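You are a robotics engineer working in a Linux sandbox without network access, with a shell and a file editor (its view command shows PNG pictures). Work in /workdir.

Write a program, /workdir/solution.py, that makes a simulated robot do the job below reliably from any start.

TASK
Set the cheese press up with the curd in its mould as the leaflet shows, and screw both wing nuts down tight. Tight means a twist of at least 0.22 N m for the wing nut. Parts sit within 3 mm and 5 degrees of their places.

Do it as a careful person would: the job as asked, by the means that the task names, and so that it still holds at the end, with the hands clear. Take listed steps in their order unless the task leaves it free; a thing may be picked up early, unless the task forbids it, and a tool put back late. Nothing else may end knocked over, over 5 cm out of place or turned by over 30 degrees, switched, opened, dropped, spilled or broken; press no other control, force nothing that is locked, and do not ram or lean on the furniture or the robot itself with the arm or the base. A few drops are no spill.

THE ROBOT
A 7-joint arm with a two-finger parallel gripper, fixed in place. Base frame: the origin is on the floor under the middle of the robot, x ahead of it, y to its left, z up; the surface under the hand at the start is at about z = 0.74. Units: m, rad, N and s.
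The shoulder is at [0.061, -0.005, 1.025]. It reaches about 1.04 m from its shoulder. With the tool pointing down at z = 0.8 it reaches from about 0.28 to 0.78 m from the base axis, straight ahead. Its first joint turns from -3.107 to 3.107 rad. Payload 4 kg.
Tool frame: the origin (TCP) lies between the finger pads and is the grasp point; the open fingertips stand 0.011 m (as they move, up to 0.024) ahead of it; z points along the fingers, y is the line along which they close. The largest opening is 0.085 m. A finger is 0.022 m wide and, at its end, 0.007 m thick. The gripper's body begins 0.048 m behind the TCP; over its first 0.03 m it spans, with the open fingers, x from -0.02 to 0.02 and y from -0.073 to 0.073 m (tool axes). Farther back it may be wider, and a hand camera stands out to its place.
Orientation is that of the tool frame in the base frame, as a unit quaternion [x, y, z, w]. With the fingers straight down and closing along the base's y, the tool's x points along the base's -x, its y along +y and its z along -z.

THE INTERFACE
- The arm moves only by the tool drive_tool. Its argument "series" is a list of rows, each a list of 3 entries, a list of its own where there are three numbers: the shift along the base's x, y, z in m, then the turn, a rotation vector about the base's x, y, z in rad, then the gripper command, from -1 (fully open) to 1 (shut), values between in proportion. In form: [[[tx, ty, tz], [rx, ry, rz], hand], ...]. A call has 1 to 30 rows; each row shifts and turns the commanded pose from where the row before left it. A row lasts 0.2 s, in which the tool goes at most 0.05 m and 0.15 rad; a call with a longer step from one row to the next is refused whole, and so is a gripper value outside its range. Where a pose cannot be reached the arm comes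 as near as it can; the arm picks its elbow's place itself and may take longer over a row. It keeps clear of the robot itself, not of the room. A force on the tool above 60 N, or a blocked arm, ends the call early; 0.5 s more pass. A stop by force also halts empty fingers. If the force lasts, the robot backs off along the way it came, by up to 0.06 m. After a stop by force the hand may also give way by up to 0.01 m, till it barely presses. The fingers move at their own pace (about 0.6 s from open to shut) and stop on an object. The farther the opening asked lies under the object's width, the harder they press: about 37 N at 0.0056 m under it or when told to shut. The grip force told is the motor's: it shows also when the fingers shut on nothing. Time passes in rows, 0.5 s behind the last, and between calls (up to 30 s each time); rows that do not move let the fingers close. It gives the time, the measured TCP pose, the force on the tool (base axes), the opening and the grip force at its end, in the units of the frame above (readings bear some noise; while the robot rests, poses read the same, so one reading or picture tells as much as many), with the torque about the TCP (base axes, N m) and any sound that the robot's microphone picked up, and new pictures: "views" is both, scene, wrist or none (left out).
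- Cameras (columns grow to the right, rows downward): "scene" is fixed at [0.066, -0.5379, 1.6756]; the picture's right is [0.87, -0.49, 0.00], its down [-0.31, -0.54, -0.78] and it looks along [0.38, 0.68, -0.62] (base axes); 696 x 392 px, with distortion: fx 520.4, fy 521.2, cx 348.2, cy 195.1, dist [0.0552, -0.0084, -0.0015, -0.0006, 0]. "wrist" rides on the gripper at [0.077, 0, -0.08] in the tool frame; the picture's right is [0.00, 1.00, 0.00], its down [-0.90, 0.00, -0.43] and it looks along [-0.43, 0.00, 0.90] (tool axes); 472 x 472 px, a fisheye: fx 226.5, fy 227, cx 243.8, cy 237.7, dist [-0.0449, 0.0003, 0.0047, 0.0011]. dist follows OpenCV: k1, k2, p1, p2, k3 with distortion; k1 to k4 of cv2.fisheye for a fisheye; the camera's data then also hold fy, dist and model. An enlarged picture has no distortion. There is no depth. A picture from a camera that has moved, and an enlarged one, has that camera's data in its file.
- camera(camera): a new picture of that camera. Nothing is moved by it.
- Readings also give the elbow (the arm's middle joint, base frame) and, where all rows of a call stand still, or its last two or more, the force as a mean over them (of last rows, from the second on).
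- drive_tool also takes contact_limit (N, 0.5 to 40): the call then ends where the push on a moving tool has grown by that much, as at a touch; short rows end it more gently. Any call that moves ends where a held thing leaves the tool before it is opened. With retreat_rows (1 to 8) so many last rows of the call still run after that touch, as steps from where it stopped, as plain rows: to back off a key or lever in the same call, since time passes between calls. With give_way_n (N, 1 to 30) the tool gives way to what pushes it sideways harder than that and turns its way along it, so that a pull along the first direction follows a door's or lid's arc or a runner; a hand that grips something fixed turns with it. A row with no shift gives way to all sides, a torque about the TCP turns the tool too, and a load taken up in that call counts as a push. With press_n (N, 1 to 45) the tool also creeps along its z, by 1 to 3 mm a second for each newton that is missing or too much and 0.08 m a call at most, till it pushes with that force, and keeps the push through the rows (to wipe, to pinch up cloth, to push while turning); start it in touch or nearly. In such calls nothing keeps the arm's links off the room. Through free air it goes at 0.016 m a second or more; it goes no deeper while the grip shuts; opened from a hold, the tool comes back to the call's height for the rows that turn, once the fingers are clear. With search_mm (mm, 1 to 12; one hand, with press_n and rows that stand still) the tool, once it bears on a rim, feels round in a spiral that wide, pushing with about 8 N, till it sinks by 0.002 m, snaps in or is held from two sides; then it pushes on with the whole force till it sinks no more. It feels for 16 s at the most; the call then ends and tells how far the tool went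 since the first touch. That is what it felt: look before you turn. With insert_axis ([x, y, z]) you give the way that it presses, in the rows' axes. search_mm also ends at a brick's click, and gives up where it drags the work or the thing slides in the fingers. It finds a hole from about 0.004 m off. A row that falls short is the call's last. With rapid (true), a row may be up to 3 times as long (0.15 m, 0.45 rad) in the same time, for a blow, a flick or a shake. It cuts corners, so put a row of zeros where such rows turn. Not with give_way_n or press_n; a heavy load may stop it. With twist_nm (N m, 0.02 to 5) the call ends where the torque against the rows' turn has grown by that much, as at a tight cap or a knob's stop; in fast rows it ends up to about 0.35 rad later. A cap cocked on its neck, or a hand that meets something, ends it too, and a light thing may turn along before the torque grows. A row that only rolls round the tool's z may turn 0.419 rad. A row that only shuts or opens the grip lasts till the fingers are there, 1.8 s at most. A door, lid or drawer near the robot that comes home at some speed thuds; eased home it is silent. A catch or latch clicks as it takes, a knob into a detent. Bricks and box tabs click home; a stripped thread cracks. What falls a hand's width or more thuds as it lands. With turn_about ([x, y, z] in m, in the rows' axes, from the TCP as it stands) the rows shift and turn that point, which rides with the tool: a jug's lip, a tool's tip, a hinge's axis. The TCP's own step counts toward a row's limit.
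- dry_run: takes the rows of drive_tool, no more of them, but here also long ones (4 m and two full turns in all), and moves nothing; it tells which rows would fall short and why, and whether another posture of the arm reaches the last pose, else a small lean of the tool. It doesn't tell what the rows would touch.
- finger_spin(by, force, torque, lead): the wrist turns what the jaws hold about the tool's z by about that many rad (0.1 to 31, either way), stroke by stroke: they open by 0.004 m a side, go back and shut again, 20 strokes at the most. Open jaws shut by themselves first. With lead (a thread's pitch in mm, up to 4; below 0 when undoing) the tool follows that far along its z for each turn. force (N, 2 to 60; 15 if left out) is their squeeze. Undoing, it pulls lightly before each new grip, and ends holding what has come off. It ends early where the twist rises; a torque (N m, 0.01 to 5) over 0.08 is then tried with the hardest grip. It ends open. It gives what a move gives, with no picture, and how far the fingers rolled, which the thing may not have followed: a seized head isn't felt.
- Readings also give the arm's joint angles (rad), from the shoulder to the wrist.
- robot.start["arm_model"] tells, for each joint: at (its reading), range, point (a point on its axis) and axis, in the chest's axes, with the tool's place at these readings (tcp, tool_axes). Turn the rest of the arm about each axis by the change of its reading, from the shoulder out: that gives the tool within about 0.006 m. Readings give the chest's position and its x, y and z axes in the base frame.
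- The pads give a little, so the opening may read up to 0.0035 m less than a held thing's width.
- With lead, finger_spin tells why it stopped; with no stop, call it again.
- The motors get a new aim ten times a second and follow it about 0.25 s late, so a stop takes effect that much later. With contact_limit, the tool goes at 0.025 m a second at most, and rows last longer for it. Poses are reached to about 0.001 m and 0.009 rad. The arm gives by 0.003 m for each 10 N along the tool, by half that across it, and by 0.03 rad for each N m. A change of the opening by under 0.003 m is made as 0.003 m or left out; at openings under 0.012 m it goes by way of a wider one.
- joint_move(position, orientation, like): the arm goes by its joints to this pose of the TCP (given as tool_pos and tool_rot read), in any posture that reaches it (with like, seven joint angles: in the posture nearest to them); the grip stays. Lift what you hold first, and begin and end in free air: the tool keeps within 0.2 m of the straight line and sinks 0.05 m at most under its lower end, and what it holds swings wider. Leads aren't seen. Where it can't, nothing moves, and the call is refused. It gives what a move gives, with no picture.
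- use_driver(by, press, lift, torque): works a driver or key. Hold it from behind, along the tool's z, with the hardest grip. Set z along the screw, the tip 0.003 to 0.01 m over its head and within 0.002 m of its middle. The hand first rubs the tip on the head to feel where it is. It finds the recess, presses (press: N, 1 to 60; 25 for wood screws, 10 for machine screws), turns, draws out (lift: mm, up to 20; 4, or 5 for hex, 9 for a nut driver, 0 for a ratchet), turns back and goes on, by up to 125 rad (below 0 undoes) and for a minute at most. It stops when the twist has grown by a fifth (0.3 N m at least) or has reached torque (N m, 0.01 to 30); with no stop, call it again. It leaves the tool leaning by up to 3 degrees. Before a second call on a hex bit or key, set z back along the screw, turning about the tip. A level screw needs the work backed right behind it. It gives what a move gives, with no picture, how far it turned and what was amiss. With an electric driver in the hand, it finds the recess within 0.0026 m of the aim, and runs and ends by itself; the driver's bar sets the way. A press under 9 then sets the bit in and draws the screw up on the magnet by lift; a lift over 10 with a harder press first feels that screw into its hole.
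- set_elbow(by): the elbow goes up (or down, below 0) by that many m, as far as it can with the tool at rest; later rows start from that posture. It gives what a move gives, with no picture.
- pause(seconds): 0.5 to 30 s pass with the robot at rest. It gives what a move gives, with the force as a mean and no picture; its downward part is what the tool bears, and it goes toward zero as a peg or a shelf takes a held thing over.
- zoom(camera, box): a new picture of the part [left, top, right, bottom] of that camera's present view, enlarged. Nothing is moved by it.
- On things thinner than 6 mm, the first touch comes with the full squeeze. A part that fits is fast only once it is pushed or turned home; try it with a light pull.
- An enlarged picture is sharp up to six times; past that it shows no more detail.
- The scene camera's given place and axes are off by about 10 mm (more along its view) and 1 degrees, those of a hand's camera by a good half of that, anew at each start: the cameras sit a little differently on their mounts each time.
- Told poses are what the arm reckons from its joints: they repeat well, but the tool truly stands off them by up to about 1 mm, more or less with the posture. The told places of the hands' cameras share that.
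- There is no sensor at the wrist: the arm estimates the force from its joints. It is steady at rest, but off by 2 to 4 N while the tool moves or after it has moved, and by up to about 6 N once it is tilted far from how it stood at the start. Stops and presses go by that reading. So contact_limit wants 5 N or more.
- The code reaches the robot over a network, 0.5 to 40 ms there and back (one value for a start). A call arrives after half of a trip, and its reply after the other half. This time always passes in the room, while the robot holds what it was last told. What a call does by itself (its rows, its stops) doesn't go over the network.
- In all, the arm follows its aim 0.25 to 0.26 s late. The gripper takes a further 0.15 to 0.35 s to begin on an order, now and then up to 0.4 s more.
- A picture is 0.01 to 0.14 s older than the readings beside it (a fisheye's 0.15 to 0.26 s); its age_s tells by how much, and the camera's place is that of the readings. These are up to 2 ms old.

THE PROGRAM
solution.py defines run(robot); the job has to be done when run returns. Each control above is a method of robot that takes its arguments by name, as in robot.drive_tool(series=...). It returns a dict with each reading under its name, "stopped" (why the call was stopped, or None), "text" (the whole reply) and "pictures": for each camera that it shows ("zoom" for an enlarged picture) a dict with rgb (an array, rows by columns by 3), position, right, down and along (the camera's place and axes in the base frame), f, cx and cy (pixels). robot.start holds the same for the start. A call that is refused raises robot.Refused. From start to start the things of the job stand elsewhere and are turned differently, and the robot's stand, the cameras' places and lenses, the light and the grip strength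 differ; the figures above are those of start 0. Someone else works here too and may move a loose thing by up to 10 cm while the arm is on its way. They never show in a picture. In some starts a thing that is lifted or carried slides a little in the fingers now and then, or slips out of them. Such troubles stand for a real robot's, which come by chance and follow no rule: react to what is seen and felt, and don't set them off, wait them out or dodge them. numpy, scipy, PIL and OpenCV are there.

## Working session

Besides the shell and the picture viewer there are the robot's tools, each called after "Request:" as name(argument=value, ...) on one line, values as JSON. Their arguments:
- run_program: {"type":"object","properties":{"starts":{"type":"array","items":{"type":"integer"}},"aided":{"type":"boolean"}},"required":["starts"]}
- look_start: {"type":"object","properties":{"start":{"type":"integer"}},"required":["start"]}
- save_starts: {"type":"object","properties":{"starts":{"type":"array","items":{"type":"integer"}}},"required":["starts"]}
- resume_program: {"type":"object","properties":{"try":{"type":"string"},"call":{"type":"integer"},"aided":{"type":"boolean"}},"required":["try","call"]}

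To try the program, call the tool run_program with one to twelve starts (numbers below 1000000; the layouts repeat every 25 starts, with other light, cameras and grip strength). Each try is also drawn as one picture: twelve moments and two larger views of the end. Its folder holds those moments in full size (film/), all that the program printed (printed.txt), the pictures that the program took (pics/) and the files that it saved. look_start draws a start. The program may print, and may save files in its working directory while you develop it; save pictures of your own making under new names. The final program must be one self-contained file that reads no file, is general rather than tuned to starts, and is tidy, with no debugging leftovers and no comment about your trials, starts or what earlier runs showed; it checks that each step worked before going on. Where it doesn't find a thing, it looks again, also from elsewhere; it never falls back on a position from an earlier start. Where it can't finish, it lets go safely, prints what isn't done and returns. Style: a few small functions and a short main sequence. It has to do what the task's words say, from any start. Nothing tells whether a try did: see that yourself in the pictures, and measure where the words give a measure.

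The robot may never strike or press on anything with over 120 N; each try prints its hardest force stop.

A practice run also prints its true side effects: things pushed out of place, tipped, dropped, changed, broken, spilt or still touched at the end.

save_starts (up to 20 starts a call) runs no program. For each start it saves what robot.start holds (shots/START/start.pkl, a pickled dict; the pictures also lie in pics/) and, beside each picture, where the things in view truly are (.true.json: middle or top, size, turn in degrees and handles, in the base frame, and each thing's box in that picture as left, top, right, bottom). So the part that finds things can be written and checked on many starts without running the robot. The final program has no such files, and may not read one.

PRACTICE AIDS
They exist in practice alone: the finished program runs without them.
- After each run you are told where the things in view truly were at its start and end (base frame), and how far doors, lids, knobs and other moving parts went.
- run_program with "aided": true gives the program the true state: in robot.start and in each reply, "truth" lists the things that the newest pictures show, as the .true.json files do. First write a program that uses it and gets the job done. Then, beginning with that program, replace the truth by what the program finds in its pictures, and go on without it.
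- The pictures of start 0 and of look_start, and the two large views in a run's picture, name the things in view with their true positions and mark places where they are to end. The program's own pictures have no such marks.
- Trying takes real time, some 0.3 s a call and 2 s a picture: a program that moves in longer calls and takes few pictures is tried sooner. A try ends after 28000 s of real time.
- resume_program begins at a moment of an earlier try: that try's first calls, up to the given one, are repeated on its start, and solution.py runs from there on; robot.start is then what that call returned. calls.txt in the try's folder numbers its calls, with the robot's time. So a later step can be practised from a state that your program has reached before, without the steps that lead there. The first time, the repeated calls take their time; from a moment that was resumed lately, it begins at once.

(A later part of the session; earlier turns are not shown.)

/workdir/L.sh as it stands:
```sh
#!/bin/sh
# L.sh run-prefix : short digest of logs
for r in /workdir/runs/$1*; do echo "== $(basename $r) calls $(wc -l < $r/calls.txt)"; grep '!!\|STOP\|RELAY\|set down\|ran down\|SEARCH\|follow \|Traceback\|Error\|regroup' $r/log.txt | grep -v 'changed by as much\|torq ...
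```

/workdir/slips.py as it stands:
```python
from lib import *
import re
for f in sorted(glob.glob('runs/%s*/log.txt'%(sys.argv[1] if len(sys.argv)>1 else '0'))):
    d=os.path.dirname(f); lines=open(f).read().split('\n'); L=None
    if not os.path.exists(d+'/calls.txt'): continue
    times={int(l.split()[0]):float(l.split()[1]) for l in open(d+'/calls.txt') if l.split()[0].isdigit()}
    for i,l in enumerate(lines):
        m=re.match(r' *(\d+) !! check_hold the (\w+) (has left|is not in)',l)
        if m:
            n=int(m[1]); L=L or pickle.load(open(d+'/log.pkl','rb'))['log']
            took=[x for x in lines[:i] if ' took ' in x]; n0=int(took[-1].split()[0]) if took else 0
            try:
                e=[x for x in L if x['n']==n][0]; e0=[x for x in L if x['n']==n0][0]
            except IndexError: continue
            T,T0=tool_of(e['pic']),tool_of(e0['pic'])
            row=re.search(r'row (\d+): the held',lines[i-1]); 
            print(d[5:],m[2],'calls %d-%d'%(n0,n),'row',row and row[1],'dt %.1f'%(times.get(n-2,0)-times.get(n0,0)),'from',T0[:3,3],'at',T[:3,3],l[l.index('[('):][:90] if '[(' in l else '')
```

Request:
run_program(starts=[31,34,35,36,54,55], aided=true)

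```text
start 31: the program ran to its end; ended at 265 s after 164 calls; force stops 0; side effects: none; picture: runs/039_start31/film.png
truly, at the start (base frame, m): press base middle [0.558, 0.382, 0.816], turned 107.0 degrees; whey dish middle [0.606, 0.604, 0.751], turned 100.0 degrees; cheese mould middle [0.48, 0.562, 0.77], turned -99.0 degrees; curd middle [0.348, 0.541, 0.767], turned -94.0 degrees; follower disc middle [0.618, 0.197, 0.758], turned 86.0 degrees; pusher block middle [0.415, 0.138, 0.758], turned -146.0 degrees; press bar middle [0.413, 0.383, 0.749], turned 89.0 degrees; thick washer middle [0.519, 0.141, 0.744], turned -60.0 degrees; thick washer middle [0.758, 0.124, 0.744], turned 75.0 degrees; wing nut middle [0.34, 0.175, 0.748], turned -93.0 degrees; wing nut middle [0.348, 0.233, 0.748], turned -9.0 degrees; curd board middle [0.383, 0.55, 0.744], turned 90.0 degrees
truly, at the end (base frame, m): press base middle [0.558, 0.382, 0.816], turned 107.0 degrees; whey dish middle [0.559, 0.382, 0.773], turned 43.0 degrees; cheese mould middle [0.448, 0.5, 0.769], turned 24.0 degrees; curd middle [0.348, 0.541, 0.767], turned -94.0 degrees; follower disc middle [0.618, 0.197, 0.758], turned 86.0 degrees; pusher block middle [0.415, 0.138, 0.758], turned -146.0 degrees; press bar middle [0.413, 0.383, 0.749], turned 89.0 degrees; thick washer middle [0.519, 0.141, 0.744], turned -60.0 degrees; thick washer middle [0.758, 0.124, 0.744], turned 75.0 degrees; wing nut middle [0.34, 0.175, 0.748], turned -93.0 degrees; wing nut middle [0.348, 0.233, 0.748], turned -9.0 degrees; tea towel middle [0.519, -0.057, 0.76], its own corners [[0.36, -0.069, 0.741], [0.51, -0.119, 0.741], [0.615, 0.028, 0.741], [0.563, -0.011, 0.768]],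 20% lying open
the mould has left the fingers; trying again
the mould is not where it was; trying again
no mould is to be seen; trying again
no mould is to be seen; trying again
no mould is to be seen; trying again
no mould is to be seen; trying again
no mould is to be seen; trying again
no mould is to be seen; trying again
Stopped: the same step failed again and again. Not done: mould, curd, follower, pusher, bar, washer, washer, nut, nut.
cpu 25

start 34: the program ran to its end; ended at 1125 s after 519 calls; force stops 0; side effects: none; picture: runs/039_start34/film.png
truly, at the start (base frame, m): press base middle [0.312, -0.576, 0.816], turned 180.0 degrees; whey dish middle [0.487, -0.667, 0.751], turned 179.0 degrees; cheese mould middle [0.399, -0.45, 0.77], turned 157.0 degrees; curd middle [0.468, -0.545, 0.759], turned -112.0 degrees; follower disc middle [0.251, -0.702, 0.758], turned 98.0 degrees; pusher block middle [0.319, -0.464, 0.758], turned 21.0 degrees; press bar middle [0.579, -0.478, 0.749], turned 94.0 degrees; thick washer middle [0.174, -0.577, 0.744], turned -161.0 degrees; thick washer middle [0.295, -0.405, 0.744], turned 2.0 degrees; wing nut middle [0.065, -0.481, 0.748], turned 145.0 degrees; wing nut middle [0.071, -0.384, 0.748], turned -19.0 degrees; tea towel middle [-0.107, -0.569, 0.76], its own corners [[-0.119, -0.41, 0.741], [-0.169, -0.56, 0.741], [-0.022, -0.665, 0.741], [-0.061, -0.613, 0.768]], 20% lying open
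truly, at the end (base frame, m): press base middle [0.312, -0.576, 0.816], turned 179.0 degrees; whey dish middle [0.311, -0.576, 0.773], turned -167.0 degrees; cheese mould middle [0.312, -0.575, 0.799], turned 125.0 degrees; follower disc middle [0.313, -0.576, 0.825], turned -158.0 degrees; pusher block middle [0.312, -0.576, 0.837], turned 5.0 degrees; press bar middle [0.313, -0.577, 0.864], turned -1.0 degrees; thick washer middle [0.241, -0.575, 0.877], turned -163.0 degrees; thick washer middle [0.385, -0.577, 0.877], turned 1.0 degrees; wing nut middle [0.384, -0.577, 0.892], turned 71.0 degrees; wing nut middle [0.24, -0.575, 0.892], turned 92.0 degrees; cheese press leaflet middle [0.33, -0.847, 0.873], turned 180.0 degrees; curd board middle [0.5, -0.433, 0.744], turned 0.0 degrees; tea towel middle [-0.107, -0.569, 0.76], its own corners [[-0.119, -0.41, 0.741], [-0.169, -0.56, 0.741], [-0.022, -0.665, 0.741], [-0.061, -0.613, 0.768]], 20% lying open
truly, parts that move: blue mailer left inner wall turns from 90 (shut) to 0 (open) degrees: -0 at the start, -0 to -0 on the way, -0 at the end; blue mailer left wall top turns from 90 (shut) to 0 (open) degrees: -0 at the start, -0 to -0 on the way, -0 at the end
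The press is set up and both wing nuts are tight.
cpu 69

start 35: the program ran to its end; ended at 1326 s after 658 calls; force stops 0; side effects: none; picture: runs/039_start35/film.png
truly, at the start (base frame, m): press base middle [0.539, 0.27, 0.816], turned -91.0 degrees; whey dish middle [0.591, 0.49, 0.751], turned -98.0 degrees; cheese mould middle [0.476, 0.492, 0.77], turned -81.0 degrees; curd middle [0.338, 0.495, 0.763], turned 134.0 degrees; follower disc middle [0.59, 0.111, 0.758], turned 83.0 degrees; pusher block middle [0.625, 0.035, 0.758], turned -53.0 degrees; press bar middle [0.388, 0.258, 0.749], turned -90.0 degrees; thick washer middle [0.437, 0.361, 0.744], turned -17.0 degrees; thick washer middle [0.563, 0.022, 0.744], turned -10.0 degrees; wing nut middle [0.408, 0.051, 0.748], turned 88.0 degrees; wing nut middle [0.482, 0.111, 0.748], turned 65.0 degrees; tea towel middle [0.519, -0.157, 0.76], its own corners [[0.36, -0.169, 0.741], [0.51, -0.219, 0.741], [0.615, -0.072, 0.741], [0.563, -0.111, 0.768]], 20% lying open
truly, at the end (base frame, m): press base middle [0.535, 0.266, 0.816], turned -94.0 degrees; whey dish middle [0.535, 0.266, 0.773], turned -56.0 degrees; cheese mould middle [0.535, 0.265, 0.799], turned -145.0 degrees; follower disc middle [0.536, 0.265, 0.825], turned 154.0 degrees; pusher block middle [0.536, 0.264, 0.837], turned -57.0 degrees; press bar middle [0.535, 0.267, 0.864], turned 87.0 degrees; thick washer middle [0.54, 0.337, 0.877], turned 98.0 degrees; thick washer middle [0.53, 0.193, 0.877], turned -151.0 degrees; wing nut middle [0.67, 0.121, 0.747], turned 92.0 degrees; wing nut middle [0.397, 0.184, 0.747], turned 74.0 degrees; cheese press leaflet middle [0.778, 0.207, 0.873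], turned -87.0 degrees; tea towel middle [0.519, -0.157, 0.76], its own corners [[0.36, -0.169, 0.741], [0.51, -0.219, 0.741], [0.615, -0.072, 0.741], [0.563, -0.111, 0.768]], 20% lying open; curd board middle [0.383, 0.45, 0.744], turned 90.0 degrees
truly, parts that move: blue mailer left inner wall turns from 90 (shut) to 0 (open) degrees: -0 at the start, -0 to -0 on the way, -0 at the end; blue mailer left wall top turns from 90 (shut) to 0 (open) degrees: -0 at the start, -0 to -0 on the way, -0 at the end
the arm stopped: stopped in row 4: the force on the tool changed by as much as was asked; the commanded pose now lies on the row's line, as far along as the tool got; trying again
the nut is not on the press; trying again
the nut does not sit right; trying again
the arm stopped: stopped in row 1: the force on the tool changed by as much as was asked; the commanded pose now lies on the row's line, as far along as the tool got; trying again
the arm stopped: stopped in row 1: the force on the tool changed by as much as was asked; the commanded pose now lies on the row's line, as far along as the tool got; trying again
the arm stopped: stopped in row 1: the force on the tool changed by as much as was asked; the commanded pose now lies on the row's line, as far along as the tool got; trying again
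the nut does not go into its seat; trying again
the nut is not where it was; trying again
the nut is not on the press; trying again
Stopped: the same step failed again and again. Not done: nut, nut.
cpu 117

start 36: the program ran to its end; ended at 813 s after 480 calls; force stops 0; side effects: none; picture: runs/039_start36/film.png
truly, at the start (base frame, m): press base middle [0.576, 0.364, 0.816], turned -18.0 degrees; whey dish middle [0.61, 0.615, 0.751], turned -41.0 degrees; cheese mould middle [0.457, 0.581, 0.77], turned -88.0 degrees; curd middle [0.396, 0.44, 0.765], turned 41.0 degrees; follower disc middle [0.604, 0.106, 0.758], turned 95.0 degrees; pusher block middle [0.537, 0.137, 0.758], turned 98.0 degrees; press bar middle [0.392, 0.273, 0.749], turned -98.0 degrees; thick washer middle [0.522, 0.5, 0.744], turned -40.0 degrees; thick washer middle [0.469, 0.188, 0.744], turned 156.0 degrees; wing nut middle [0.667, 0.183, 0.748], turned -87.0 degrees; wing nut middle [0.381, 0.121, 0.748], turned -124.0 degrees; tea towel middle [0.519, -0.057, 0.76], its own corners [[0.36, -0.069, 0.741], [0.51, -0.119, 0.741], [0.615, 0.028, 0.741], [0.563, -0.011, 0.768]], 20% lying open; curd board middle [0.367, 0.484, 0.744], turned 89.0 degrees
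truly, at the end (base frame, m): press base middle [0.576, 0.364, 0.816], turned -18.0 degrees; whey dish middle [0.575, 0.363, 0.773], turned -13.0 degrees; cheese mould middle [0.567, 0.519, 0.77], turned -127.0 degrees; curd middle [0.575, 0.359, 0.788], turned -28.0 degrees; follower disc middle [0.576, 0.364, 0.825], turned 92.0 degrees; pusher block middle [0.576, 0.364, 0.837], turned 124.0 degrees; press bar middle [0.575, 0.364, 0.864], turned -19.0 degrees; thick washer middle [0.519, 0.505, 0.744], turned -42.0 degrees; thick washer middle [0.469, 0.188, 0.744], turned 156.0 degrees; wing nut middle [0.667, 0.183, 0.748], turned -87.0 degrees; wing nut middle [0.381, 0.121, 0.748], turned -124.0 degrees; curd board middle [0.366, 0.484, 0.744], turned 89.0 degrees; cheese press leaflet middle [0.797, 0.38, 0.873], turned -90.0 degrees
truly, parts that move: blue mailer left inner wall turns from 90 (shut) to 0 (open) degrees: -0 at the start, -0 to -0 on the way, -0 at the end; blue mailer left wall top turns from 90 (shut) to 0 (open) degrees: -0 at the start, -0 to -0 on the way, -0 at the end
the curd does not sit right; trying again
the curd does not sit well in the fingers; trying again
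the washer does not sit well in the fingers; trying again
the washer does not sit well in the fingers; trying again
the washer does not sit well in the fingers; trying again
the washer does not sit well in the fingers; trying again
the washer does not sit well in the fingers; trying again
the washer does not sit well in the fingers; trying again
the washer does not sit well in the fingers; trying again
the washer does not sit well in the fingers; trying again
Stopped: the same step failed again and again. Not done: washer, washer, nut, nut.
cpu 74

start 54: the program ran to its end; ended at 1179 s after 535 calls; force stops 0; side effects: none; picture: runs/039_start54/film.png
truly, at the start (base frame, m): press base middle [0.579, 0.312, 0.816], turned -69.0 degrees; whey dish middle [0.632, 0.601, 0.751], turned -8.0 degrees; cheese mould middle [0.544, 0.476, 0.77], turned 163.0 degrees; curd middle [0.474, 0.595, 0.759], turned 136.0 degrees; follower disc middle [0.689, 0.074, 0.758], turned -88.0 degrees; pusher block middle [0.711, 0.341, 0.758], turned 78.0 degrees; press bar middle [0.442, 0.281, 0.749], turned 98.0 degrees; thick washer middle [0.574, 0.1, 0.744], turned 103.0 degrees; thick washer middle [0.391, 0.151, 0.744], turned -32.0 degrees; wing nut middle [0.504, 0.132, 0.748], turned -24.0 degrees; wing nut middle [0.403, 0.076, 0.748], turned -104.0 degrees; tea towel middle [0.57, -0.107, 0.76], its own corners [[0.41, -0.119, 0.741], [0.56, -0.169, 0.741], [0.665, -0.022, 0.741], [0.613, -0.061, 0.768]], 20% lying open; blue mailer left inner wall middle [0.509, -0.303, 0.741], turned to -0.0 degrees (shut 90.0, open 0.0); blue mailer left wall top middle [0.509, -0.338, 0.741], turned to -0.0 degrees (shut 90.0, open 0.0); fudge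 box middle [0.685, -0.295, 0.75], turned -2.0 degrees; blue mailer left outer wall middle [0.509, -0.374, 0.741], turned to -0.0 degrees (shut 90.0, open 0.0)
truly, at the end (base frame, m): press base middle [0.579, 0.312, 0.816], turned -69.0 degrees; whey dish middle [0.58, 0.311, 0.773], turned -46.0 degrees; cheese mould middle [0.58, 0.311, 0.799], turned -61.0 degrees; follower disc middle [0.58, 0.311, 0.825], turned 143.0 degrees; pusher block middle [0.58, 0.31, 0.837], turned 11.0 degrees; press bar middle [0.58, 0.311, 0.864], turned 111.0 degrees; thick washer middle [0.605, 0.245, 0.877], turned 109.0 degrees; thick washer middle [0.554, 0.379, 0.877], turned 169.0 degrees; wing nut middle [0.605, 0.245, 0.892], turned -176.0 degrees; wing nut middle [0.553, 0.379, 0.892], turned 65.0 degrees; curd board middle [0.433, 0.5, 0.744], turned 90.0 degrees; cheese press leaflet middle [0.847, 0.33, 0.873], turned -90.0 degrees
truly, parts that move: blue mailer left inner wall turns from 90 (shut) to 0 (open) degrees: -0 at the start, -0 to -0 on the way, -0 at the end; blue mailer left wall top turns from 90 (shut) to 0 (open) degrees: -0 at the start, -0 to -0 on the way, -0 at the end; blue mailer left outer wall turns from 90 (shut) to 0 (open) degrees: -0 at the start, -0 to -0 on the way, -0 at the end
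The press is set up and both wing nuts are tight.
cpu 90

start 55: the program ran to its end; ended at 1100 s after 509 calls; force stops 0; side effects: none; picture: runs/039_start55/film.png
truly, at the start (base frame, m): press base middle [0.552, 0.416, 0.816], turned -86.0 degrees; whey dish middle [0.594, 0.608, 0.751], turned -101.0 degrees; cheese mould middle [0.48, 0.621, 0.77], turned 95.0 degrees; curd middle [0.402, 0.345, 0.759], turned 0.0 degrees; follower disc middle [0.636, 0.208, 0.758], turned -91.0 degrees; pusher block middle [0.446, 0.181, 0.758], turned 60.0 degrees; press bar middle [0.47, 0.261, 0.749], turned -173.0 degrees; thick washer middle [0.419, 0.474, 0.744], turned -128.0 degrees; thick washer middle [0.609, 0.281, 0.744], turned 127.0 degrees; wing nut middle [0.368, 0.181, 0.748], turned 87.0 degrees; wing nut middle [0.406, 0.124, 0.748], turned 167.0 degrees; tea towel middle [0.52, -0.007, 0.76], its own corners [[0.36, -0.019, 0.741], [0.51, -0.069, 0.741], [0.615, 0.078, 0.741], [0.563, 0.039, 0.768]], 20% lying open; blue mailer left inner wall middle [0.459, -0.203, 0.741], turned to -0.0 degrees (shut 90.0, open 0.0)
truly, at the end (base frame, m): press base middle [0.552, 0.416, 0.816], turned -86.0 degrees; whey dish middle [0.553, 0.417, 0.773], turned -157.0 degrees; cheese mould middle [0.553, 0.416, 0.799], turned -37.0 degrees; follower disc middle [0.552, 0.416, 0.825], turned -102.0 degrees; pusher block middle [0.553, 0.417, 0.837], turned -12.0 degrees; press bar middle [0.552, 0.416, 0.864], turned -87.0 degrees; thick washer middle [0.548, 0.488, 0.877], turned -34.0 degrees; thick washer middle [0.557, 0.344, 0.877], turned 130.0 degrees; wing nut middle [0.557, 0.344, 0.892], turned -169.0 degrees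; wing nut middle [0.548, 0.488, 0.892], turned 62.0 degrees; cheese press leaflet middle [0.797, 0.43, 0.873], turned -90.0 degrees; curd board middle [0.383, 0.6, 0.744], turned 90.0 degrees
truly, parts that move: blue mailer left inner wall turns from 90 (shut) to 0 (open) degrees: -0 at the start, -0 to -0 on the way, -0 at the end; blue mailer left wall top turns from 90 (shut) to 0 (open) degrees: -0 at the start, -0 to -0 on the way, -0 at the end; blue mailer left outer wall turns from 90 (shut) to 0 (open) degrees: -0 at the start, -0 to -0 on the way, -0 at the end
The press is set up and both wing nuts are tight.
cpu 66
```

```bash
cd /workdir; W=200 ./L.sh 039; python3 slips.py 039
```

```text
== 039_start31 calls 164
 83    STOP  row 9: the held thing left the tool[-0.7, -0.1, 0.3] [0.08, -0.17, -0.26]
 85 !! check_hold the mould has left the fingers 0.01  [([0.448, 0.5, 0.769], 90)]
 92 !! sight the mould is not where it was 0.01 mould 0.00 mould 0.13 [([0.448, 0.5, 0.769], 90)]
104 !! choose no mould is to be seen 0.01 mould 0.19 [([0.448, 0.5, 0.769], 90)]
116 !! choose no mould is to be seen 0.01 mould 0.19 [([0.448, 0.5, 0.769], 90)]
128 !! choose no mould is to be seen 0.01 mould 0.17 [([0.448, 0.5, 0.769], 90)]
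140 !! choose no mould is to be seen 0.01 mould 0.23 [([0.448, 0.5, 0.769], 90)]
152 !! choose no mould is to be seen 0.01 mould 0.22 [([0.448, 0.5, 0.769], 90)]
164 !! choose no mould is to be seen 0.01 mould 0.26 [([0.448, 0.5, 0.769], 90)]
== 039_start34 calls 519
250    SEARCH
414    STOP  row 5: the held thing left the tool[-0.9, 0.0, 2.6] [-0.01, -0.14, 0.06]
416   ran down True
514   ran down True
== 039_start35 calls 658
263    SEARCH
303    SEARCH
448   ran down False
453 !! inspect the nut is not on the press 0.07  [([0.408, 0.051, 0.748], 90), ([0.397, 0.184, 0.747], 119)]
487 !! install the nut does not sit right 0.64  [([0.535, 0.202, 0.902], 9), ([0.397, 0.184, 0.747], 119)]
540    SEARCH
558    SEARCH
565    SEARCH
572    SEARCH
576 set down
576 !! put the nut does not go into its seat 0.68  [([0.537, 0.195, 0.904], 2), ([0.397, 0.184, 0.747], 119)]
583 !! sight the nut is not where it was 0.68  [([0.657, 0.157, 0.748], 90), ([0.397, 0.184, 0.747], 119)]
595   RELAY [38.8 25.8 74.9]
617 set down
651    SEARCH
658 !! inspect the nut is not on the press 0.02  [([0.67, 0.121, 0.747], 119), ([0.397, 0.184, 0.747], 119)]
== 039_start36 calls 480
147 !! install the curd does not sit right 0.79  [([0.573, 0.363, 0.788], 0)]
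183 set down
183 !! check_hold the curd does not sit well in the fingers 0.13  [([0.573, 0.364, 0.788], 0)]
353 set down
353 !! check_hold the washer does not sit well in the fingers 0.11  [([0.521, 0.501, 0.744], 0), ([0.469, 0.188, 0.744], 0)]
371 set down
371 !! check_hold the washer does not sit well in the fingers 0.15  [([0.521, 0.502, 0.744], 0), ([0.469, 0.188, 0.744], 0)]
389 set down
389 !! check_hold the washer does not sit well in the fingers 0.15  [([0.52, 0.502, 0.744], 0), ([0.469, 0.188, 0.744], 0)]
407 set down
407 !! check_hold the washer does not sit well in the fingers 0.14  [([0.52, 0.502, 0.744], 0), ([0.469, 0.188, 0.744], 0)]
425 set down
425 !! check_hold the washer does not sit well in the fingers 0.15  [([0.52, 0.502, 0.744], 0), ([0.469, 0.188, 0.744], 0)]
443 set down
443 !! check_hold the washer does not sit well in the fingers 0.24  [([0.519, 0.502, 0.744], 0), ([0.469, 0.188, 0.744], 0)]
461 set down
461 !! check_hold the washer does not sit well in the fingers 0.13  [([0.519, 0.503, 0.744], 0), ([0.469, 0.188, 0.744], 0)]
479 set down
479 !! check_hold the washer does not sit well in the fingers 0.17  [([0.519, 0.504, 0.744], 0), ([0.469, 0.188, 0.744], 0)]
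== 039_start54 calls 535
408    STOP  row 2: the held thing left the tool[-0.3, -0.7, 0.2] [0.02, -0.11, 0.14]
410    STOP  row 3: the held thing left the tool[-1.1, -2.7, 1.2] [0.06, -0.1, 0.21]
412   ran down True
417   RELAY [44.2 28.1 74.9]
437 set down
526    STOP  row 2: the held thing left the tool[-0.6, -0.6, 0.8] [-0.01, -0.12, -0.03]
530   ran down True
== 039_start55 calls 509
398    STOP  row 5: the held thing left the tool[0.7, 1.2, -1.9] [-0.24, 0.03, -0.06]
400   ran down True
439    SEARCH
502    STOP  row 3: the held thing left the tool[-0.5, 3.8, -1.1] [-0.14, -0.09, 0.34]
504   ran down True
039_start31 mould calls 82-85 row 9 dt 2.6 from [0.48 0.56 0.8 ] at [0.48 0.56 0.9 ] [([0.448, 0.5, 0.769], 90)]
```

```bash
cd /workdir; sed -n 14,30p runs/039_start31/log.txt | cut -c1-220; echo; sed -n 14,75p runs/039_start36/log.txt | cut -c1-200
```

```text
 64   put 25/34 [1.1 0.8 0.3 1.6 0.4 0.6 0.1]
 69   seat 0.79 [-0.1 -0.7 -0.2] tilt 0.2 err [-0.   1.1 -0.2] tilt 0/0 press err [0.3 1.  0. ] tilt 0/0
 69 choose mould  err [-0.5  1.1 -0.2] tilt 0/0
 70   plan mould price 0.37 take 8/-53
 73   sight mould 0.83 moved 1.0 err [0.1 0.6 0.5] tilt 0/0
 73   plan mould price 0.37 take 8/-54
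 77   sight mould 0.83 moved 0.4 err [0.5 0.4 0.6] tilt 0/0
 82   hold 0.70 slid [-0.6  0.4 -0. ] [ 0.4 -1.   0.1] err [ 0.9 -0.   0.8] tilt 1/0
 82   took w 58.0 g 19.7 [ 1.1  1.1  0.4  0.8 -0.2  1.2 -0.9]
 83    STOP drive_tool stopped in row 9: the held thing left the tool; the commanded pose is now the measured one [-0.7, -0.1, 0.3] [0.08, -0.17, -0.26]
 85 !! check_hold the mould has left the fingers 0.01  [([0.448, 0.5, 0.769], 90)]
 85 choose mould  err [33.5 62.6  1.6] tilt 1/90
 86   plan mould price 0.37 take 7/-53
 92 !! sight the mould is not where it was 0.01 mould 0.00 mould 0.13 [([0.448, 0.5, 0.769], 90)]
104 !! choose no mould is to be seen 0.01 mould 0.19 [([0.448, 0.5, 0.769], 90)]
116 !! choose no mould is to be seen 0.01 mould 0.19 [([0.448, 0.5, 0.769], 90)]
128 !! choose no mould is to be seen 0.01 mould 0.17 [([0.448, 0.5, 0.769], 90)]

 65   put 25/-17 [ 0.1  0.9 -0.3  1.3 -0.3  0.9  0.1]
 70   seat 0.78 [0.3 0.4 0.2] tilt 0.2 err [0.1 0.1 0.2] tilt 0/0 press err [-0.5  0.4  0. ] tilt 0/0
 70 choose mould  err [-0.7  0.6 -0.3] tilt 0/0
 71   plan mould price 0.37 take 8/-53
 74   sight mould 0.81 moved 1.4 err [-0.1 -0.2  0.5] tilt 0/0
 74   plan mould price 0.37 take 8/-56
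 78   sight mould 0.84 moved 0.5 err [0.2 0.3 0.6] tilt 0/0
 83   hold 0.72 slid [-0.2 -0.   0.3] [ 0.1 -0.9  0. ] err [ 0.7 -0.3  0.4] tilt 1/0
 83   took w 57.1 g 20.1 [ 1.   1.1  0.   0.8  0.1  1.2 -1.1]
 89   hold 0.76 slid [ 0.4 -0.   0. ] [-0.3  0.7 -0. ] err [ 0.3 -0.1  0.8] tilt 1/1
 89   line 0.79 [   0.3   -1.5 -149.8] [0.7 0.5 0. ]
 93   hold 0.73 slid [-0.6 -0.1  4.6] [0.3 0.2 0. ] err [ 1.2 -0.2  1.2] tilt 0/1
 93   line 0.69 [ 0.6  0.2 -7.9] [ 0.   0.5 -0. ]
 97   put 8/-67 [ 0.8  0.9  0.2  1.1  0.   1.1 -1.2]
102   seat 0.86 [ 0.9 -0.4  0.7] tilt 0.1 err [-0.4 -0.6  0.7] tilt 0/0 press err [-0.4 -0.   0. ] tilt 0/0
102 choose curd  err [-0.8  0.6 -0.9] tilt 18/18
103   plan curd price 5.03 take 18/-32
106   sight curd 0.97 moved 0.7 err [-1.2  0.7 -0.7] tilt 18/18
106   plan curd price 5.03 take 19/-24
110   sight curd 0.82 moved 0.6 err [-0.9  0.9 -0.2] tilt 18/18
127   gentle 44.50 45.20 [False, False] [2.1, 1.8, 2.0, 1.9, 1.2, 2.1, 1.8, 1.7, 1.2, 1.8]
129   hold 0.78 slid [-0.3 -0.2  0. ] [-0.  -2.8 -0.2] err [0.5 1.  1.7] tilt 19/19
129   took w 45.2 g 1.4 [ 0.6  0.8 -0.3  1.7 -0.2  0.5 -0.1]
134   hold 0.73 slid [0.1 0.1 0. ] [0.4 0.7 0.3] err [ 1.1 -1.   3.8] tilt 1/2
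134   line 0.79 [   0.2    0.6 -149.6] [0.2 0.9 0. ]
138   hold 0.80 slid [ 0.2 -0.3  0.1] [0.6 0.5 0.3] err [ 1.4 -1.2  3.4] tilt 1/1
138   line 0.80 [ -0.9   0.1 -68.6] [-0.3  0.7 -0. ]
142   put 10/-71 [ 0.9  0.9  0.3  1.  -0.1  1.2 -1.2]
147   seat 0.79 [-1.   0.4  4.6] tilt 1.6 err [2.4 0.1 4.6] tilt 2/0 press err [-0.8  0.   0. ] tilt 0/0
147 !! install the curd does not sit right 0.79  [([0.573, 0.363, 0.788], 0)]
147 choose curd  err [2.4 0.1 4.6] tilt 2/0
148   plan curd price 8.84 take 2/-81
151   sight  moved 1.4 err [ 2.  -1.4  4.3] tilt 2/0
151   plan curd price 8.93 take 6/-111
155   sight  moved 2.7 err [ 0.3 -0.9  2.2] tilt 2/0
172   gentle 44.50 57.10 [False, False] [40.1, 40.0, 39.6, 39.9, 39.8, 40.3, 39.6, 39.7, 40.0, 40.1]
174   hold 0.64 slid [ 7.6 -0.   3.3] [-0.2 10.5 -0. ] err [ 0.5 -5.7  5.6] tilt 8/0
174   took w 57.1 g 39.4 [ 0.9  1.   0.4  1.  -0.3  1.2 -1.8]
183 set down
183 !! check_hold the curd does not sit well in the fingers 0.13  [([0.573, 0.364, 0.788], 0)]
183 choose curd  err [ 1.4 -6.2 -0.5] tilt 8/0
184   plan curd price 8.93 take 14/-7
188   sight  moved 1.0 err [ 2.  -6.1  0.1] tilt 9/0
188   plan curd price 8.70 take 14/-6
192   sight  moved 1.8 err [ 3.2 -5.3 -1.1] tilt 9/0
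209   gentle 44.50 57.10 [False, False] [39.9, 40.3, 39.6, 39.5, 39.7, 39.4, 39.8, 39.8, 40.1, 39.9]
211   hold 0.44 slid [ 4.3  0.1 -0.8] [ 0.1 12.   0. ] err [1.2 0.7 4.1] tilt 14/0
211   took w 57.1 g 39.9 [ 0.7  1.2  0.1  0.6  0.   1.6 -0.1]
218   hold 0.35 slid [ 4.8 -0.  -1.1] [-0.4 11.   0.1] err [ -0.9   6.5 149.6] tilt 11/0
218   line 0.55 [   1.7   -4.6 -150.5] [9.9 4.7 0. ]
222   hold 0.32 slid [ 0.9 -0.2  0.1] [-0.2  1.2  0.1] err [-0.5  7.1 68.8] tilt 1/0
222   line 0.58 [ -0.   -1.  -68.4] [ 1.1  0.2 -0. ]
226   put 34/-95 [ 0.4  0.9  0.2  1.  -0.7  1.4 -1.1]
231   seat 0.84 [-0.5  4.  -0.9] tilt 2.0 err [-1.9  1.  -0.9] tilt 2/0 press err [-0.8  0.3  0. ] tilt 0/0
231 choose follower  err [-0.3  0.8 -0.2] tilt 0/0
232   plan follower price 5.98 take 8/-11
235   sight follower 0.75 moved 0.6 err [-0.6  0.3  0.1] tilt 0/0
235   plan follower price 5.98 take 8/-11
239   sight follower 0.66 moved 0.3 err [-0.4  0.5  0.3] tilt 0/0
244   hold 0.67 slid [ 0.6 -1.   0.4] [-0.3  0.2 -0. ] err [0.1 0.7 1.4] tilt 0/0
244   took w 18.0 g 28.0 [ 0.3  0.8  0.2  1.6 -0.2  0.6 -0.1]
249   hold 0.76 slid [-0.1 -0.1 -0.1] [ 0.2 -0.2  0. ] err [0.3 0.6 1.1] tilt 0/0
```

```bash
cd /workdir; awk '$1>=225' runs/039_start35/log.txt | sed 's/; the commanded pose[^[]*//; s/drive_tool stopped in//' | cut -c1-190
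```

```text
225   plan bar price 2.14 take 0/52
229   sight bar 0.93 moved 0.8 err [-0.2 -0.3 -0.4] tilt 0/0
229   plan bar price 2.14 take 0/52
233   sight bar 0.92 moved 0.6 err [-0.7  0.  -0.3] tilt 0/0
238   hold 0.98 slid [-0.  -0.6  0. ] [-0.5  0.3 -0.2] err [-0.8  2.7 -1.4] tilt 1/0
238   took w 30.0 g 23.6 [ 0.1  0.9 -0.9  1.9  1.   0.9 -0. ]
246   hold 0.85 slid [-2.7  0.1  0.4] [ 0.1 -0.   0.1] err [ 0.1  0.1 -1.8] tilt 0/1
246   line 0.81 [  0.6  -3.  -65. ] [-0.   0.3 -0. ]
252   hold 0.85 slid [-0.  0. -1.] [ 0.  -1.5 -0. ] err [-0.2 -0.2 -1. ] tilt 2/1
252   line 0.81 [  0.3   0.9 -47.3] [-1.5  0.3 -0.1]
254    STOP  row 6: the force on the tool changed by as much as was asked[-0.1, 0.7, 2.7] [0.03, 0.05, 0.14]
260   hold 0.85 slid [-0.1 -0.  -0.6] [-0.  -0.6 -0. ] err [ 0.1 -0.6 -0.4] tilt 1/1
260   line 0.80 [ -0.5  -0.5 -45.6] [-0.3 -0.4 -0.1]
262    STOP  row 5: the force on the tool changed by as much as was asked[-0.4, -1.3, 2.4] [0.29, 0.01, 0.15]
263    STOP  row 2: it sank and bears again, or is held from two sides[1.8, -1.3, 3.2] [0.41, 0.28, 0.11]
263    SEARCH time: 467.3 | tool_pos: [0.5381, 0.2713, 0.8805] | tool_rot: [-0.702, 0.712, -0.008, -0.001] | wrist_force: [1.8, -1.3, 3.2] | mean force: [0.26, -0.55, 4.7] | wrist_torque: [0
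265   put 1/-120 [ 0.4  0.7 -0.3  1.3  0.2  1.2 -2.3]
270   seat 0.84 [ 1.9  0.1 -0. ] tilt 0.6 err [-0.2 -0.1 -0. ] tilt 1/0 press err [-0.1 -1.9 -0. ] tilt 0/0
270 choose washer  err [ 0.1  0.  -0. ] tilt 0/0
271   plan washer price 2.77 take 8/43
274   sight washer 0.88 moved 0.3 err [ 0.1 -0.2  0. ] tilt 0/0
274   plan washer price 2.77 take 8/43
278   sight washer 0.78 moved 0.3 err [0. 0. 0.] tilt 0/0
281    STOP  row 8: the force on the tool changed by as much as was asked[-1.1, 0.6, 2.9] [-0.04, -0.02, 0.05]
282   felt -1.2
285   hold 0.73 slid [-2.  -0.7 -1.3] [-0.1 -0.3 -0. ] err [-0.2  0.7  0.6] tilt 0/0
285   took w 25.7 g 29.1 [-0.5  0.9 -0.8  1.8  0.8  0.7  0.1]
290   hold 0.73 slid [ 0.  -0.1  0. ] [ 0.  -0.2  0. ] err [-0.6 -0.5  1. ] tilt 0/1
290   line 0.77 [ -0.4   0.7 -47.9] [-0.2 -0.  -0. ]
294   hold 0.75 slid [ 0. -0.  0.] [0.  0.2 0. ] err [-0.1 -0.7  1.1] tilt 0/1
294   line 0.75 [  0.6   1.9 -28.7] [-0. -0. -0.]
296    STOP  row 5: the force on the tool changed by as much as was asked[-0.9, 1.4, 2.0] [-0.05, -0.13, 0.04]
300   hold 0.77 slid [-0.1 -0.  -0. ] [ 0.  -0.4  0. ] err [ 0.4 -0.1  0.7] tilt 0/1
300   line 0.74 [  0.9   0.7 -26.2] [-0.1 -0.  -0. ]
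302    STOP  row 4: the force on the tool changed by as much as was asked[-0.7, 1.2, 2.5] [0.05, -0.05, 0.14]
303    STOP  row 2: it sank and bears again, or is held from two sides[0.2, -1.0, 4.6] [0.31, 0.02, 0.07]
303    SEARCH time: 535.8 | tool_pos: [0.5378, 0.2004, 0.8983] | tool_rot: [-0.696, 0.714, -0.049, -0.057] | wrist_force: [0.2, -1.0, 4.6] | mean force: [-1.08, 0.63, 5.88] | wrist_torque: [
305   put 9/-115 [ 0.4  0.7 -0.1  1.3  0.2  1.3 -2.2]
310   seat 0.88 [-0.  -0.   0.7] tilt 0.5 err [-0.4 -1.   0.7] tilt 0/0 press err [-0. -0. -0.] tilt 0/0
310 choose washer  err [-0.5  0.4 -0.1] tilt 0/0
311   plan washer price 2.83 take 0/91
315   sight washer 0.90 moved 0.4 err [-0.5  0.  -0. ] tilt 0/0
315   plan washer price 2.83 take 0/106
319   sight washer 0.86 moved 0.6 err [-1.1 -0.2  0.1] tilt 0/0
322    STOP  row 9: the force on the tool changed by as much as was asked[-0.1, 0.0, 1.9] [0.14, 0.01, 0.11]
323   felt -1.7
326   hold 0.77 slid [-2.2  0.1 -1.5] [ 0.2 -0.4 -0. ] err [-0.4 -0.   0.5] tilt 0/0
326   took w 26.1 g 29.5 [ 0.3  1.1 -0.9  1.6  0.9  1.   1.1]
332   hold 0.73 slid [-0.   0.1 -0. ] [-0.   0.7  0. ] err [-0.5 -0.7  0.7] tilt 1/0
332   line 0.78 [ -0.   -0.7 -49.1] [ 0.7 -0.1 -0.1]
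336   hold 0.74 slid [ 0.  0. -0.] [-0.1  0.3  0. ] err [-0.6 -0.6  0.4] tilt 1/0
336   line 0.79 [ -0.1  -0.5 -26.6] [ 0.5 -0.3 -0.1]
340   put 1/-126 [ 0.6  0.7  0.1  1.1 -0.1  1.3 -2.1]
345   seat 0.86 [0.2 0.2 0.3] tilt 0.6 err [-0.3 -0.6  0.3] tilt 1/0 press err [-0.4 -0.7 -0. ] tilt 0/0
345 choose nut  err [-0.4  0.6  0.8] tilt 90/90
346   plan nut price 2.05 take 24/-39
349   sight nut 0.66 moved 0.5 err [-0.8  0.2  0.8] tilt 90/90
349   plan nut price 1.98 take 24/-39
353   sight nut 0.54 moved 0.4 err [-0.5  0.3  0.7] tilt 90/90
356    STOP  row 8: the force on the tool changed by as much as was asked[-0.2, -0.8, 3.2] [0.06, -0.1, 0.0]
357   felt -0.8
360   hold 0.73 slid [-1.7 -0.2 -1.1] [-0.1  0.7 -0. ] err [-0.3  0.1  0.8] tilt 89/90
360   took w 42.1 g 24.2 [-0.   0.9 -0.2  1.5 -0.1  1.1 -0.5]
365   hold 0.65 slid [-0.   0.  -0.1] [-0.2 -0.9 -0. ] err [-1.1  0.9  1.5] tilt 1/1
365   line 0.70 [ -1.2   2.2 -32.8] [ 0.8  0.4 -0.1]
369   hold 0.67 slid [-0.  0. -0.] [-0.  -0.1  0. ] err [-1.1  0.4  1.7] tilt 0/0
369   line 0.68 [ -0.4  -0.4 -12.1] [-0.  -0.1 -0. ]
375   hold 0.67 slid [-0.  0. -0.] [-0.1 -0.1 -0.1] err [-1.6  1.   1.5] tilt 0/0
375   line 0.69 [  0.    0.1 -11.8] [0. 0. 0.]
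379   put 67/101 [-0.5  1.4 -1.1  1.  -0.   1.6  1.9]
384   seat 0.15 [-0.1 -0.4 -7.2] tilt 0.9 err [140.2  14.5 145.3] tilt 1/119 press err [-1.   0.4 -0. ] tilt 0/0
384 strokes [0. 0. 5.] r 0.572
448   ran down False [([0.539, 0.27, 0.816], -91.0), ([0.408, 0.051, 0.748], 88.0), ([0.397, 0.184, 0.747], 74.0)]
453 !! inspect the nut is not on the press 0.07  [([0.408, 0.051, 0.748], 90), ([0.397, 0.184, 0.747], 119)]
453 choose nut  err [0.2 0.9 0.7] tilt 90/90
454   plan nut price 1.70 take 24/-10
458   sight nut 0.68 moved 0.8 err [-0.5  0.4  0.8] tilt 90/90
458   plan nut price 1.70 take 24/-10
462   sight nut 0.58 moved 0.5 err [-0.1  0.7  0.7] tilt 90/90
465    STOP  row 9: the force on the tool changed by as much as was asked[-0.4, -1.1, 1.9] [0.17, -0.08, 0.08]
466   felt -1.0
469   hold 0.69 slid [-1.5 -0.4 -1. ] [-0.   0.3  0. ] err [0.3 0.  0.7] tilt 90/90
469   took w 42.1 g 29.3 [-0.1  0.9 -0.3  1.7  0.2  1.  -0.3]
474   hold 0.70 slid [ 0.   0.1 -0.1] [-0.1 -0.5 -0. ] err [-0.8  0.4  1.7] tilt 1/1
474   line 0.70 [ -0.3   1.9 -32.8] [ 0.6  0.1 -0. ]
478   hold 0.68 slid [-0. -0. -0.] [-0.  -0.1  0.1] err [-1.5  0.2  1.3] tilt 0/0
478   line 0.68 [  0.1  -1.2 -11.3] [ 0.3  0.1 -0. ]
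482   put 66/102 [-0.5  1.4 -1.1  1.   0.   1.6  1.8]
487   seat 0.64 [2.2 1.7 5.8] tilt 4.5 err [-0.4 -0.7  3.2] tilt 5/9 press err [-0.9  0.4  0. ] tilt 0/0
487 !! install the nut does not sit right 0.64  [([0.535, 0.202, 0.902], 9), ([0.397, 0.184, 0.747], 119)]
487 choose nut  err [-0.4 -0.7  3.2] tilt 5/9
488   plan nut price 0.00 take 5/-87
492   sight  moved 1.4 err [ 0.6 -1.   3. ] tilt 7/9
492   plan nut price 0.00 take 7/-83
496   sight  moved 0.3 err [ 0.5 -1.   2.9] tilt 8/9
501   hold 0.40 slid [-3.7 -0.4 -1.3] [ -0.3 -10.2   0.2] err [ 1.8 -2.3  3.3] tilt 2/10
501   took w 42.1 g 24.1 [ 0.5  0.6 -0.   1.5  0.2  1.1 -1.6]
505   hold 0.63 slid [ 1.5 -0.  -0.3] [ 0.3 12.  -0.2] err [ 0.6 -2.1  3.3] tilt 12/12
505   line 0.70 [  1.   -5.5 -32.6] [12. -0.  0.]
509   hold 0.65 slid [ 0.1 -0.  -0. ] [ 0.   0.4 -0.1] err [-0.1 -2.3  3.3] tilt 0/1
509   line 0.72 [ -0.3   0.4 -12.1] [ 0.5  0.  -0.1]
511    STOP  row 4: the force on the tool changed by as much as was asked[0.5, 1.0, 1.9] [-0.02, 0.06, 0.17]
512    STOP  row 1: the force on the tool changed by as much as was asked[-0.3, 0.8, 4.6] [0.12, 0.0, 0.11]
512 !! put the arm stopped: stopped in row 1: the force on the tool changed by as much as was asked[]
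516   hold 0.69 slid [0.3 0.2 0.1] [-0.2  1.   0.4] err [1.6 0.4 2.4] tilt 2/2
516   line 0.60 [ -2.8  -0.9 -31.8] [0.5 1.5 0. ]
520   hold 0.71 slid [0.1 0.1 0. ] [-0.1  0.3  0.1] err [2.  0.7 3.1] tilt 1/1
520   line 0.64 [ 0.7 -0.2 -9.6] [0.2 0.6 0. ]
522    STOP  row 4: the force on the tool changed by as much as was asked[0.6, 1.2, 2.6] [0.03, -0.02, 0.16]
523    STOP  row 1: the force on the tool changed by as much as was asked[-0.5, 1.9, 2.1] [-0.09, -0.12, 0.15]
523 !! put the arm stopped: stopped in row 1: the force on the tool changed by as much as was asked[]
527   hold 0.66 slid [0.4 0.1 0.1] [0.1 0.9 0.1] err [ 1.5 -0.8  2.4] tilt 1/0
527   line 0.31 [ -1.1  -0.4 -33.9] [ 0.2  1.  -0. ]
531   hold 0.71 slid [0.1 0.  0. ] [0.  0.2 0.2] err [ 1.5 -0.1  2.7] tilt 1/0
531   line 0.36 [  0.1  -0.7 -10.9] [-0.2  0.6 -0. ]
533    STOP  row 3: the force on the tool changed by as much as was asked[0.2, 0.4, 0.0] [0.02, 0.1, 0.13]
537   hold 0.73 slid [-0. -0. -0.] [ 0.  -0.   0.1] err [ 1.6 -0.1  2.5] tilt 0/1
537   line 0.38 [ -0.1   0.4 -11.3] [-0.1 -0.  -0. ]
539    STOP  row 4: the force on the tool changed by as much as was asked[-0.6, -1.3, 2.9] [0.3, -0.06, 0.11]
540    STOP  row 2: it sank and bears again, or is held from two sides[0.4, 0.8, 2.7] [-0.1, -0.03, 0.01]
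540    SEARCH time: 1064.1 | tool_pos: [0.5344, 0.1945, 0.9226] | tool_rot: [0.99, -0.135, -0.04, -0.007] | wrist_force: [0.4, 0.8, 2.7] | mean force: [-0.19, -0.42, 7.26] | wrist_torque: [-
541    STOP  row 1: the force on the tool changed by as much as was asked[1.5, -0.9, -2.2] [0.18, -0.04, -0.03]
541 !! put the arm stopped: stopped in row 1: the force on the tool changed by as much as was asked[]
545   hold 0.66 slid [ 0.3 -0.   0.1] [0.1 0.9 0.1] err [ 1.  -1.2  2.8] tilt 1/1
545   line 0.37 [  0.4  -1.8 -33.7] [0.8 0.9 0. ]
549   hold 0.68 slid [ 0.1 -0.  -0. ] [0.2 0.4 0. ] err [ 1.5 -0.8  2.9] tilt 1/0
549   line 0.35 [  1.3  -0.9 -12.6] [0.1 0.4 0. ]
551    STOP  row 3: the force on the tool changed by as much as was asked[-0.9, -0.2, 4.0] [-0.04, -0.06, 0.14]
555   hold 0.66 slid [ 0.  0. -0.] [0.  0.1 0. ] err [ 1.4 -1.3  2.1] tilt 0/1
555   line 0.35 [  0.3  -0.8 -11.4] [-0.3  0.1  0.1]
557    STOP  row 3: the force on the tool changed by as much as was asked[-1.2, 0.5, 0.6] [-0.04, 0.15, 0.1]
558    SEARCH time: 1100.8 | tool_pos: [0.542, 0.1935, 0.926] | tool_rot: [0.919, -0.39, -0.047, -0.024] | wrist_force: [-1.0, 2.5, 5.4] | mean force: [-0.54, 0.13, 6.26] | wrist_torque: [0.
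562   hold 0.71 slid [-0.2  0.  -0.1] [-0.  -0.2  0. ] err [ 1.4 -1.4  2.8] tilt 0/1
562   line 0.34 [-0.2  2.2 -8.5] [ 0.1 -0.3 -0. ]
564    STOP  row 4: the force on the tool changed by as much as was asked[-1.4, 0.2, 1.4] [0.18, -0.12, 0.04]
565    SEARCH time: 1123.9 | tool_pos: [0.5425, 0.1949, 0.9259] | tool_rot: [0.925, -0.376, -0.046, -0.017] | wrist_force: [-1.5, 3.1, 6.2] | mean force: [-0.25, 0.21, 6.41] | wrist_torque: 
569   hold 0.68 slid [-0.2  0.  -0.1] [-0.2 -0.4 -0.1] err [ 0.9 -1.4  2.5] tilt 0/2
569   line 0.32 [ 1.   2.  -8.2] [-0.1 -0.4  0. ]
571    STOP  row 3: the force on the tool changed by as much as was asked[-1.4, -0.4, 1.9] [0.13, -0.11, 0.01]
572    SEARCH time: 1146.9 | tool_pos: [0.5425, 0.1935, 0.9256] | tool_rot: [0.93, -0.365, -0.042, -0.018] | wrist_force: [-0.8, 2.6, 5.5] | mean force: [-0.17, -0.02, 6.41] | wrist_torque: 
574    STOP  row 6: the force on the tool changed by as much as was asked[-0.1, 0.5, 1.7] [0.02, 0.15, 0.17]
576 set down
576 !! put the nut does not go into its seat 0.68  [([0.537, 0.195, 0.904], 2), ([0.397, 0.184, 0.747], 119)]
576 choose nut  err [-2.6  8.2  2. ] tilt 13/2
577   plan nut price 0.00 take 13/-85
583 !! sight the nut is not where it was 0.68  [([0.657, 0.157, 0.748], 90), ([0.397, 0.184, 0.747], 119)]
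595 choose nut nut 0.64 err [-0.   0.7  0.6] tilt 90/90
595   RELAY [38.8 25.8 74.9]
596   plan nut price 37.25 take 16/-16
599   sight nut 0.77 moved 0.8 err [-0.4  0.   0.7] tilt 90/90
599   plan nut price 37.19 take 16/-16
603   sight nut 0.69 moved 0.6 err [-0.   0.6  0.7] tilt 90/90
606    STOP  row 9: the force on the tool changed by as much as was asked[-1.8, 1.6, 1.6] [-0.1, -0.02, -0.03]
607   felt -1.5
610   hold 0.62 slid [-2.  -0.3 -1.6] [ 0.1 -0.5 -0.3] err [0.8 0.6 1.7] tilt 90/90
610   took w 42.1 g 30.1 [ 0.1  0.9 -0.3  1.5  0.6  0.6 -0.8]
615    STOP  row 28: the force on the tool changed by as much as was asked[1.2, 0.0, 0.6] [0.03, 0.21, 0.14]
617 set down
618   plan nut price 1.70 take 24/79
622   sight nut 0.53 moved 2.4 err [ 0.  -0.4  0.6] tilt 90/90
622   plan nut price 1.70 take 24/80
626   sight nut 0.71 moved 0.4 err [-0.3 -0.3  0.6] tilt 90/90
629    STOP  row 8: the force on the tool changed by as much as was asked[-3.0, 0.1, 2.4] [0.17, -0.36, 0.26]
630   felt -0.9
633   hold 0.79 slid [-1.5 -0.1 -1. ] [-0.   0.5  0. ] err [-0.3 -0.1  0.4] tilt 89/90
633   took w 42.1 g 24.6 [ 0.5  1.  -0.7  1.8  1.1  1.2  0.2]
638   hold 0.69 slid [ 0.   0.  -0.1] [-0.1 -0.6 -0. ] err [-1.2  0.9  1. ] tilt 1/1
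638   line 0.33 [ -1.6  -0.4 -34.3] [0.6 0.4 0.1]
642   hold 0.66 slid [-0. -0. -0.] [-0.1 -0.2  0.1] err [-0.9  0.6  0.8] tilt 0/0
642   line 0.34 [ -0.    0.4 -12.3] [0.3 0.3 0. ]
644    STOP  row 4: the force on the tool changed by as much as was asked[0.8, -2.7, 0.9] [0.15, -0.02, -0.06]
648   hold 0.67 slid [ 0. -0.  0.] [0. 0. 0.] err [-1.   0.4  1.1] tilt 0/0
648   line 0.34 [  0.2  -0.2 -11.7] [0.4 0.3 0.1]
650    STOP  row 4: the force on the tool changed by as much as was asked[0.1, -3.3, 2.9] [-0.13, -0.2, -0.16]
651    STOP  row 2: it sank and bears again, or is held from two sides[-0.2, -2.5, 1.8] [0.1, -0.07, -0.17]
651    SEARCH time: 1320.4 | tool_pos: [0.5435, 0.19, 0.9003] | tool_rot: [0.425, 0.72, 0.28, -0.472] | wrist_force: [-0.2, -2.5, 1.8] | mean force: [0.68, -3.46, 6.71] | wrist_torque: [0.1,
653   put 67/101 [-0.5  1.5 -1.3  1.   0.2  1.6  1.7]
658 !! inspect the nut is not on the press 0.02  [([0.67, 0.121, 0.747], 119), ([0.397, 0.184, 0.747], 119)]
```

```bash
cd /workdir; head -3 runs/039_start35/log.txt | cut -c1-300; PRESS=1 S=0.8 python3 ov2.py 3 039_start35:294 039_start35:300 039_start35:375 039_start35:381 039_start35:478 039_start35:484; sed -n 369,384p runs/039_start35/calls.txt | cut -c1-200
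```

```text
  1 regroup [ 0.   0.2  0.   1.5  0.   1.5 -1.5]
 38 survey base 0.79 dish 0.85 mould 0.87 curd 0.64 bar 0.85 follower 0.89 washer 0.91 washer 0.86 nut 0.66 nut 0.62 pusher 0.80 board 0.88 room 3889 mount [-6.7 -2.9 -6.4]
 38 choose dish  err [0.7 0.6 0.9] tilt 0/0
369 658.0 s zoom
370 660.1 s drive_tool
371 661.5 s drive_tool
372 662.4 s drive_tool
373 663.4 s pause
374 664.4 s pause
375 664.5 s zoom
376 666.5 s drive_tool
377 667.9 s drive_tool
378 669.0 s drive_tool
379 670.3 s drive_tool
380 671.3 s pause
381 671.3 s zoom
382 672.5 s drive_tool
383 673.5 s pause
384 673.5 s zoom
```

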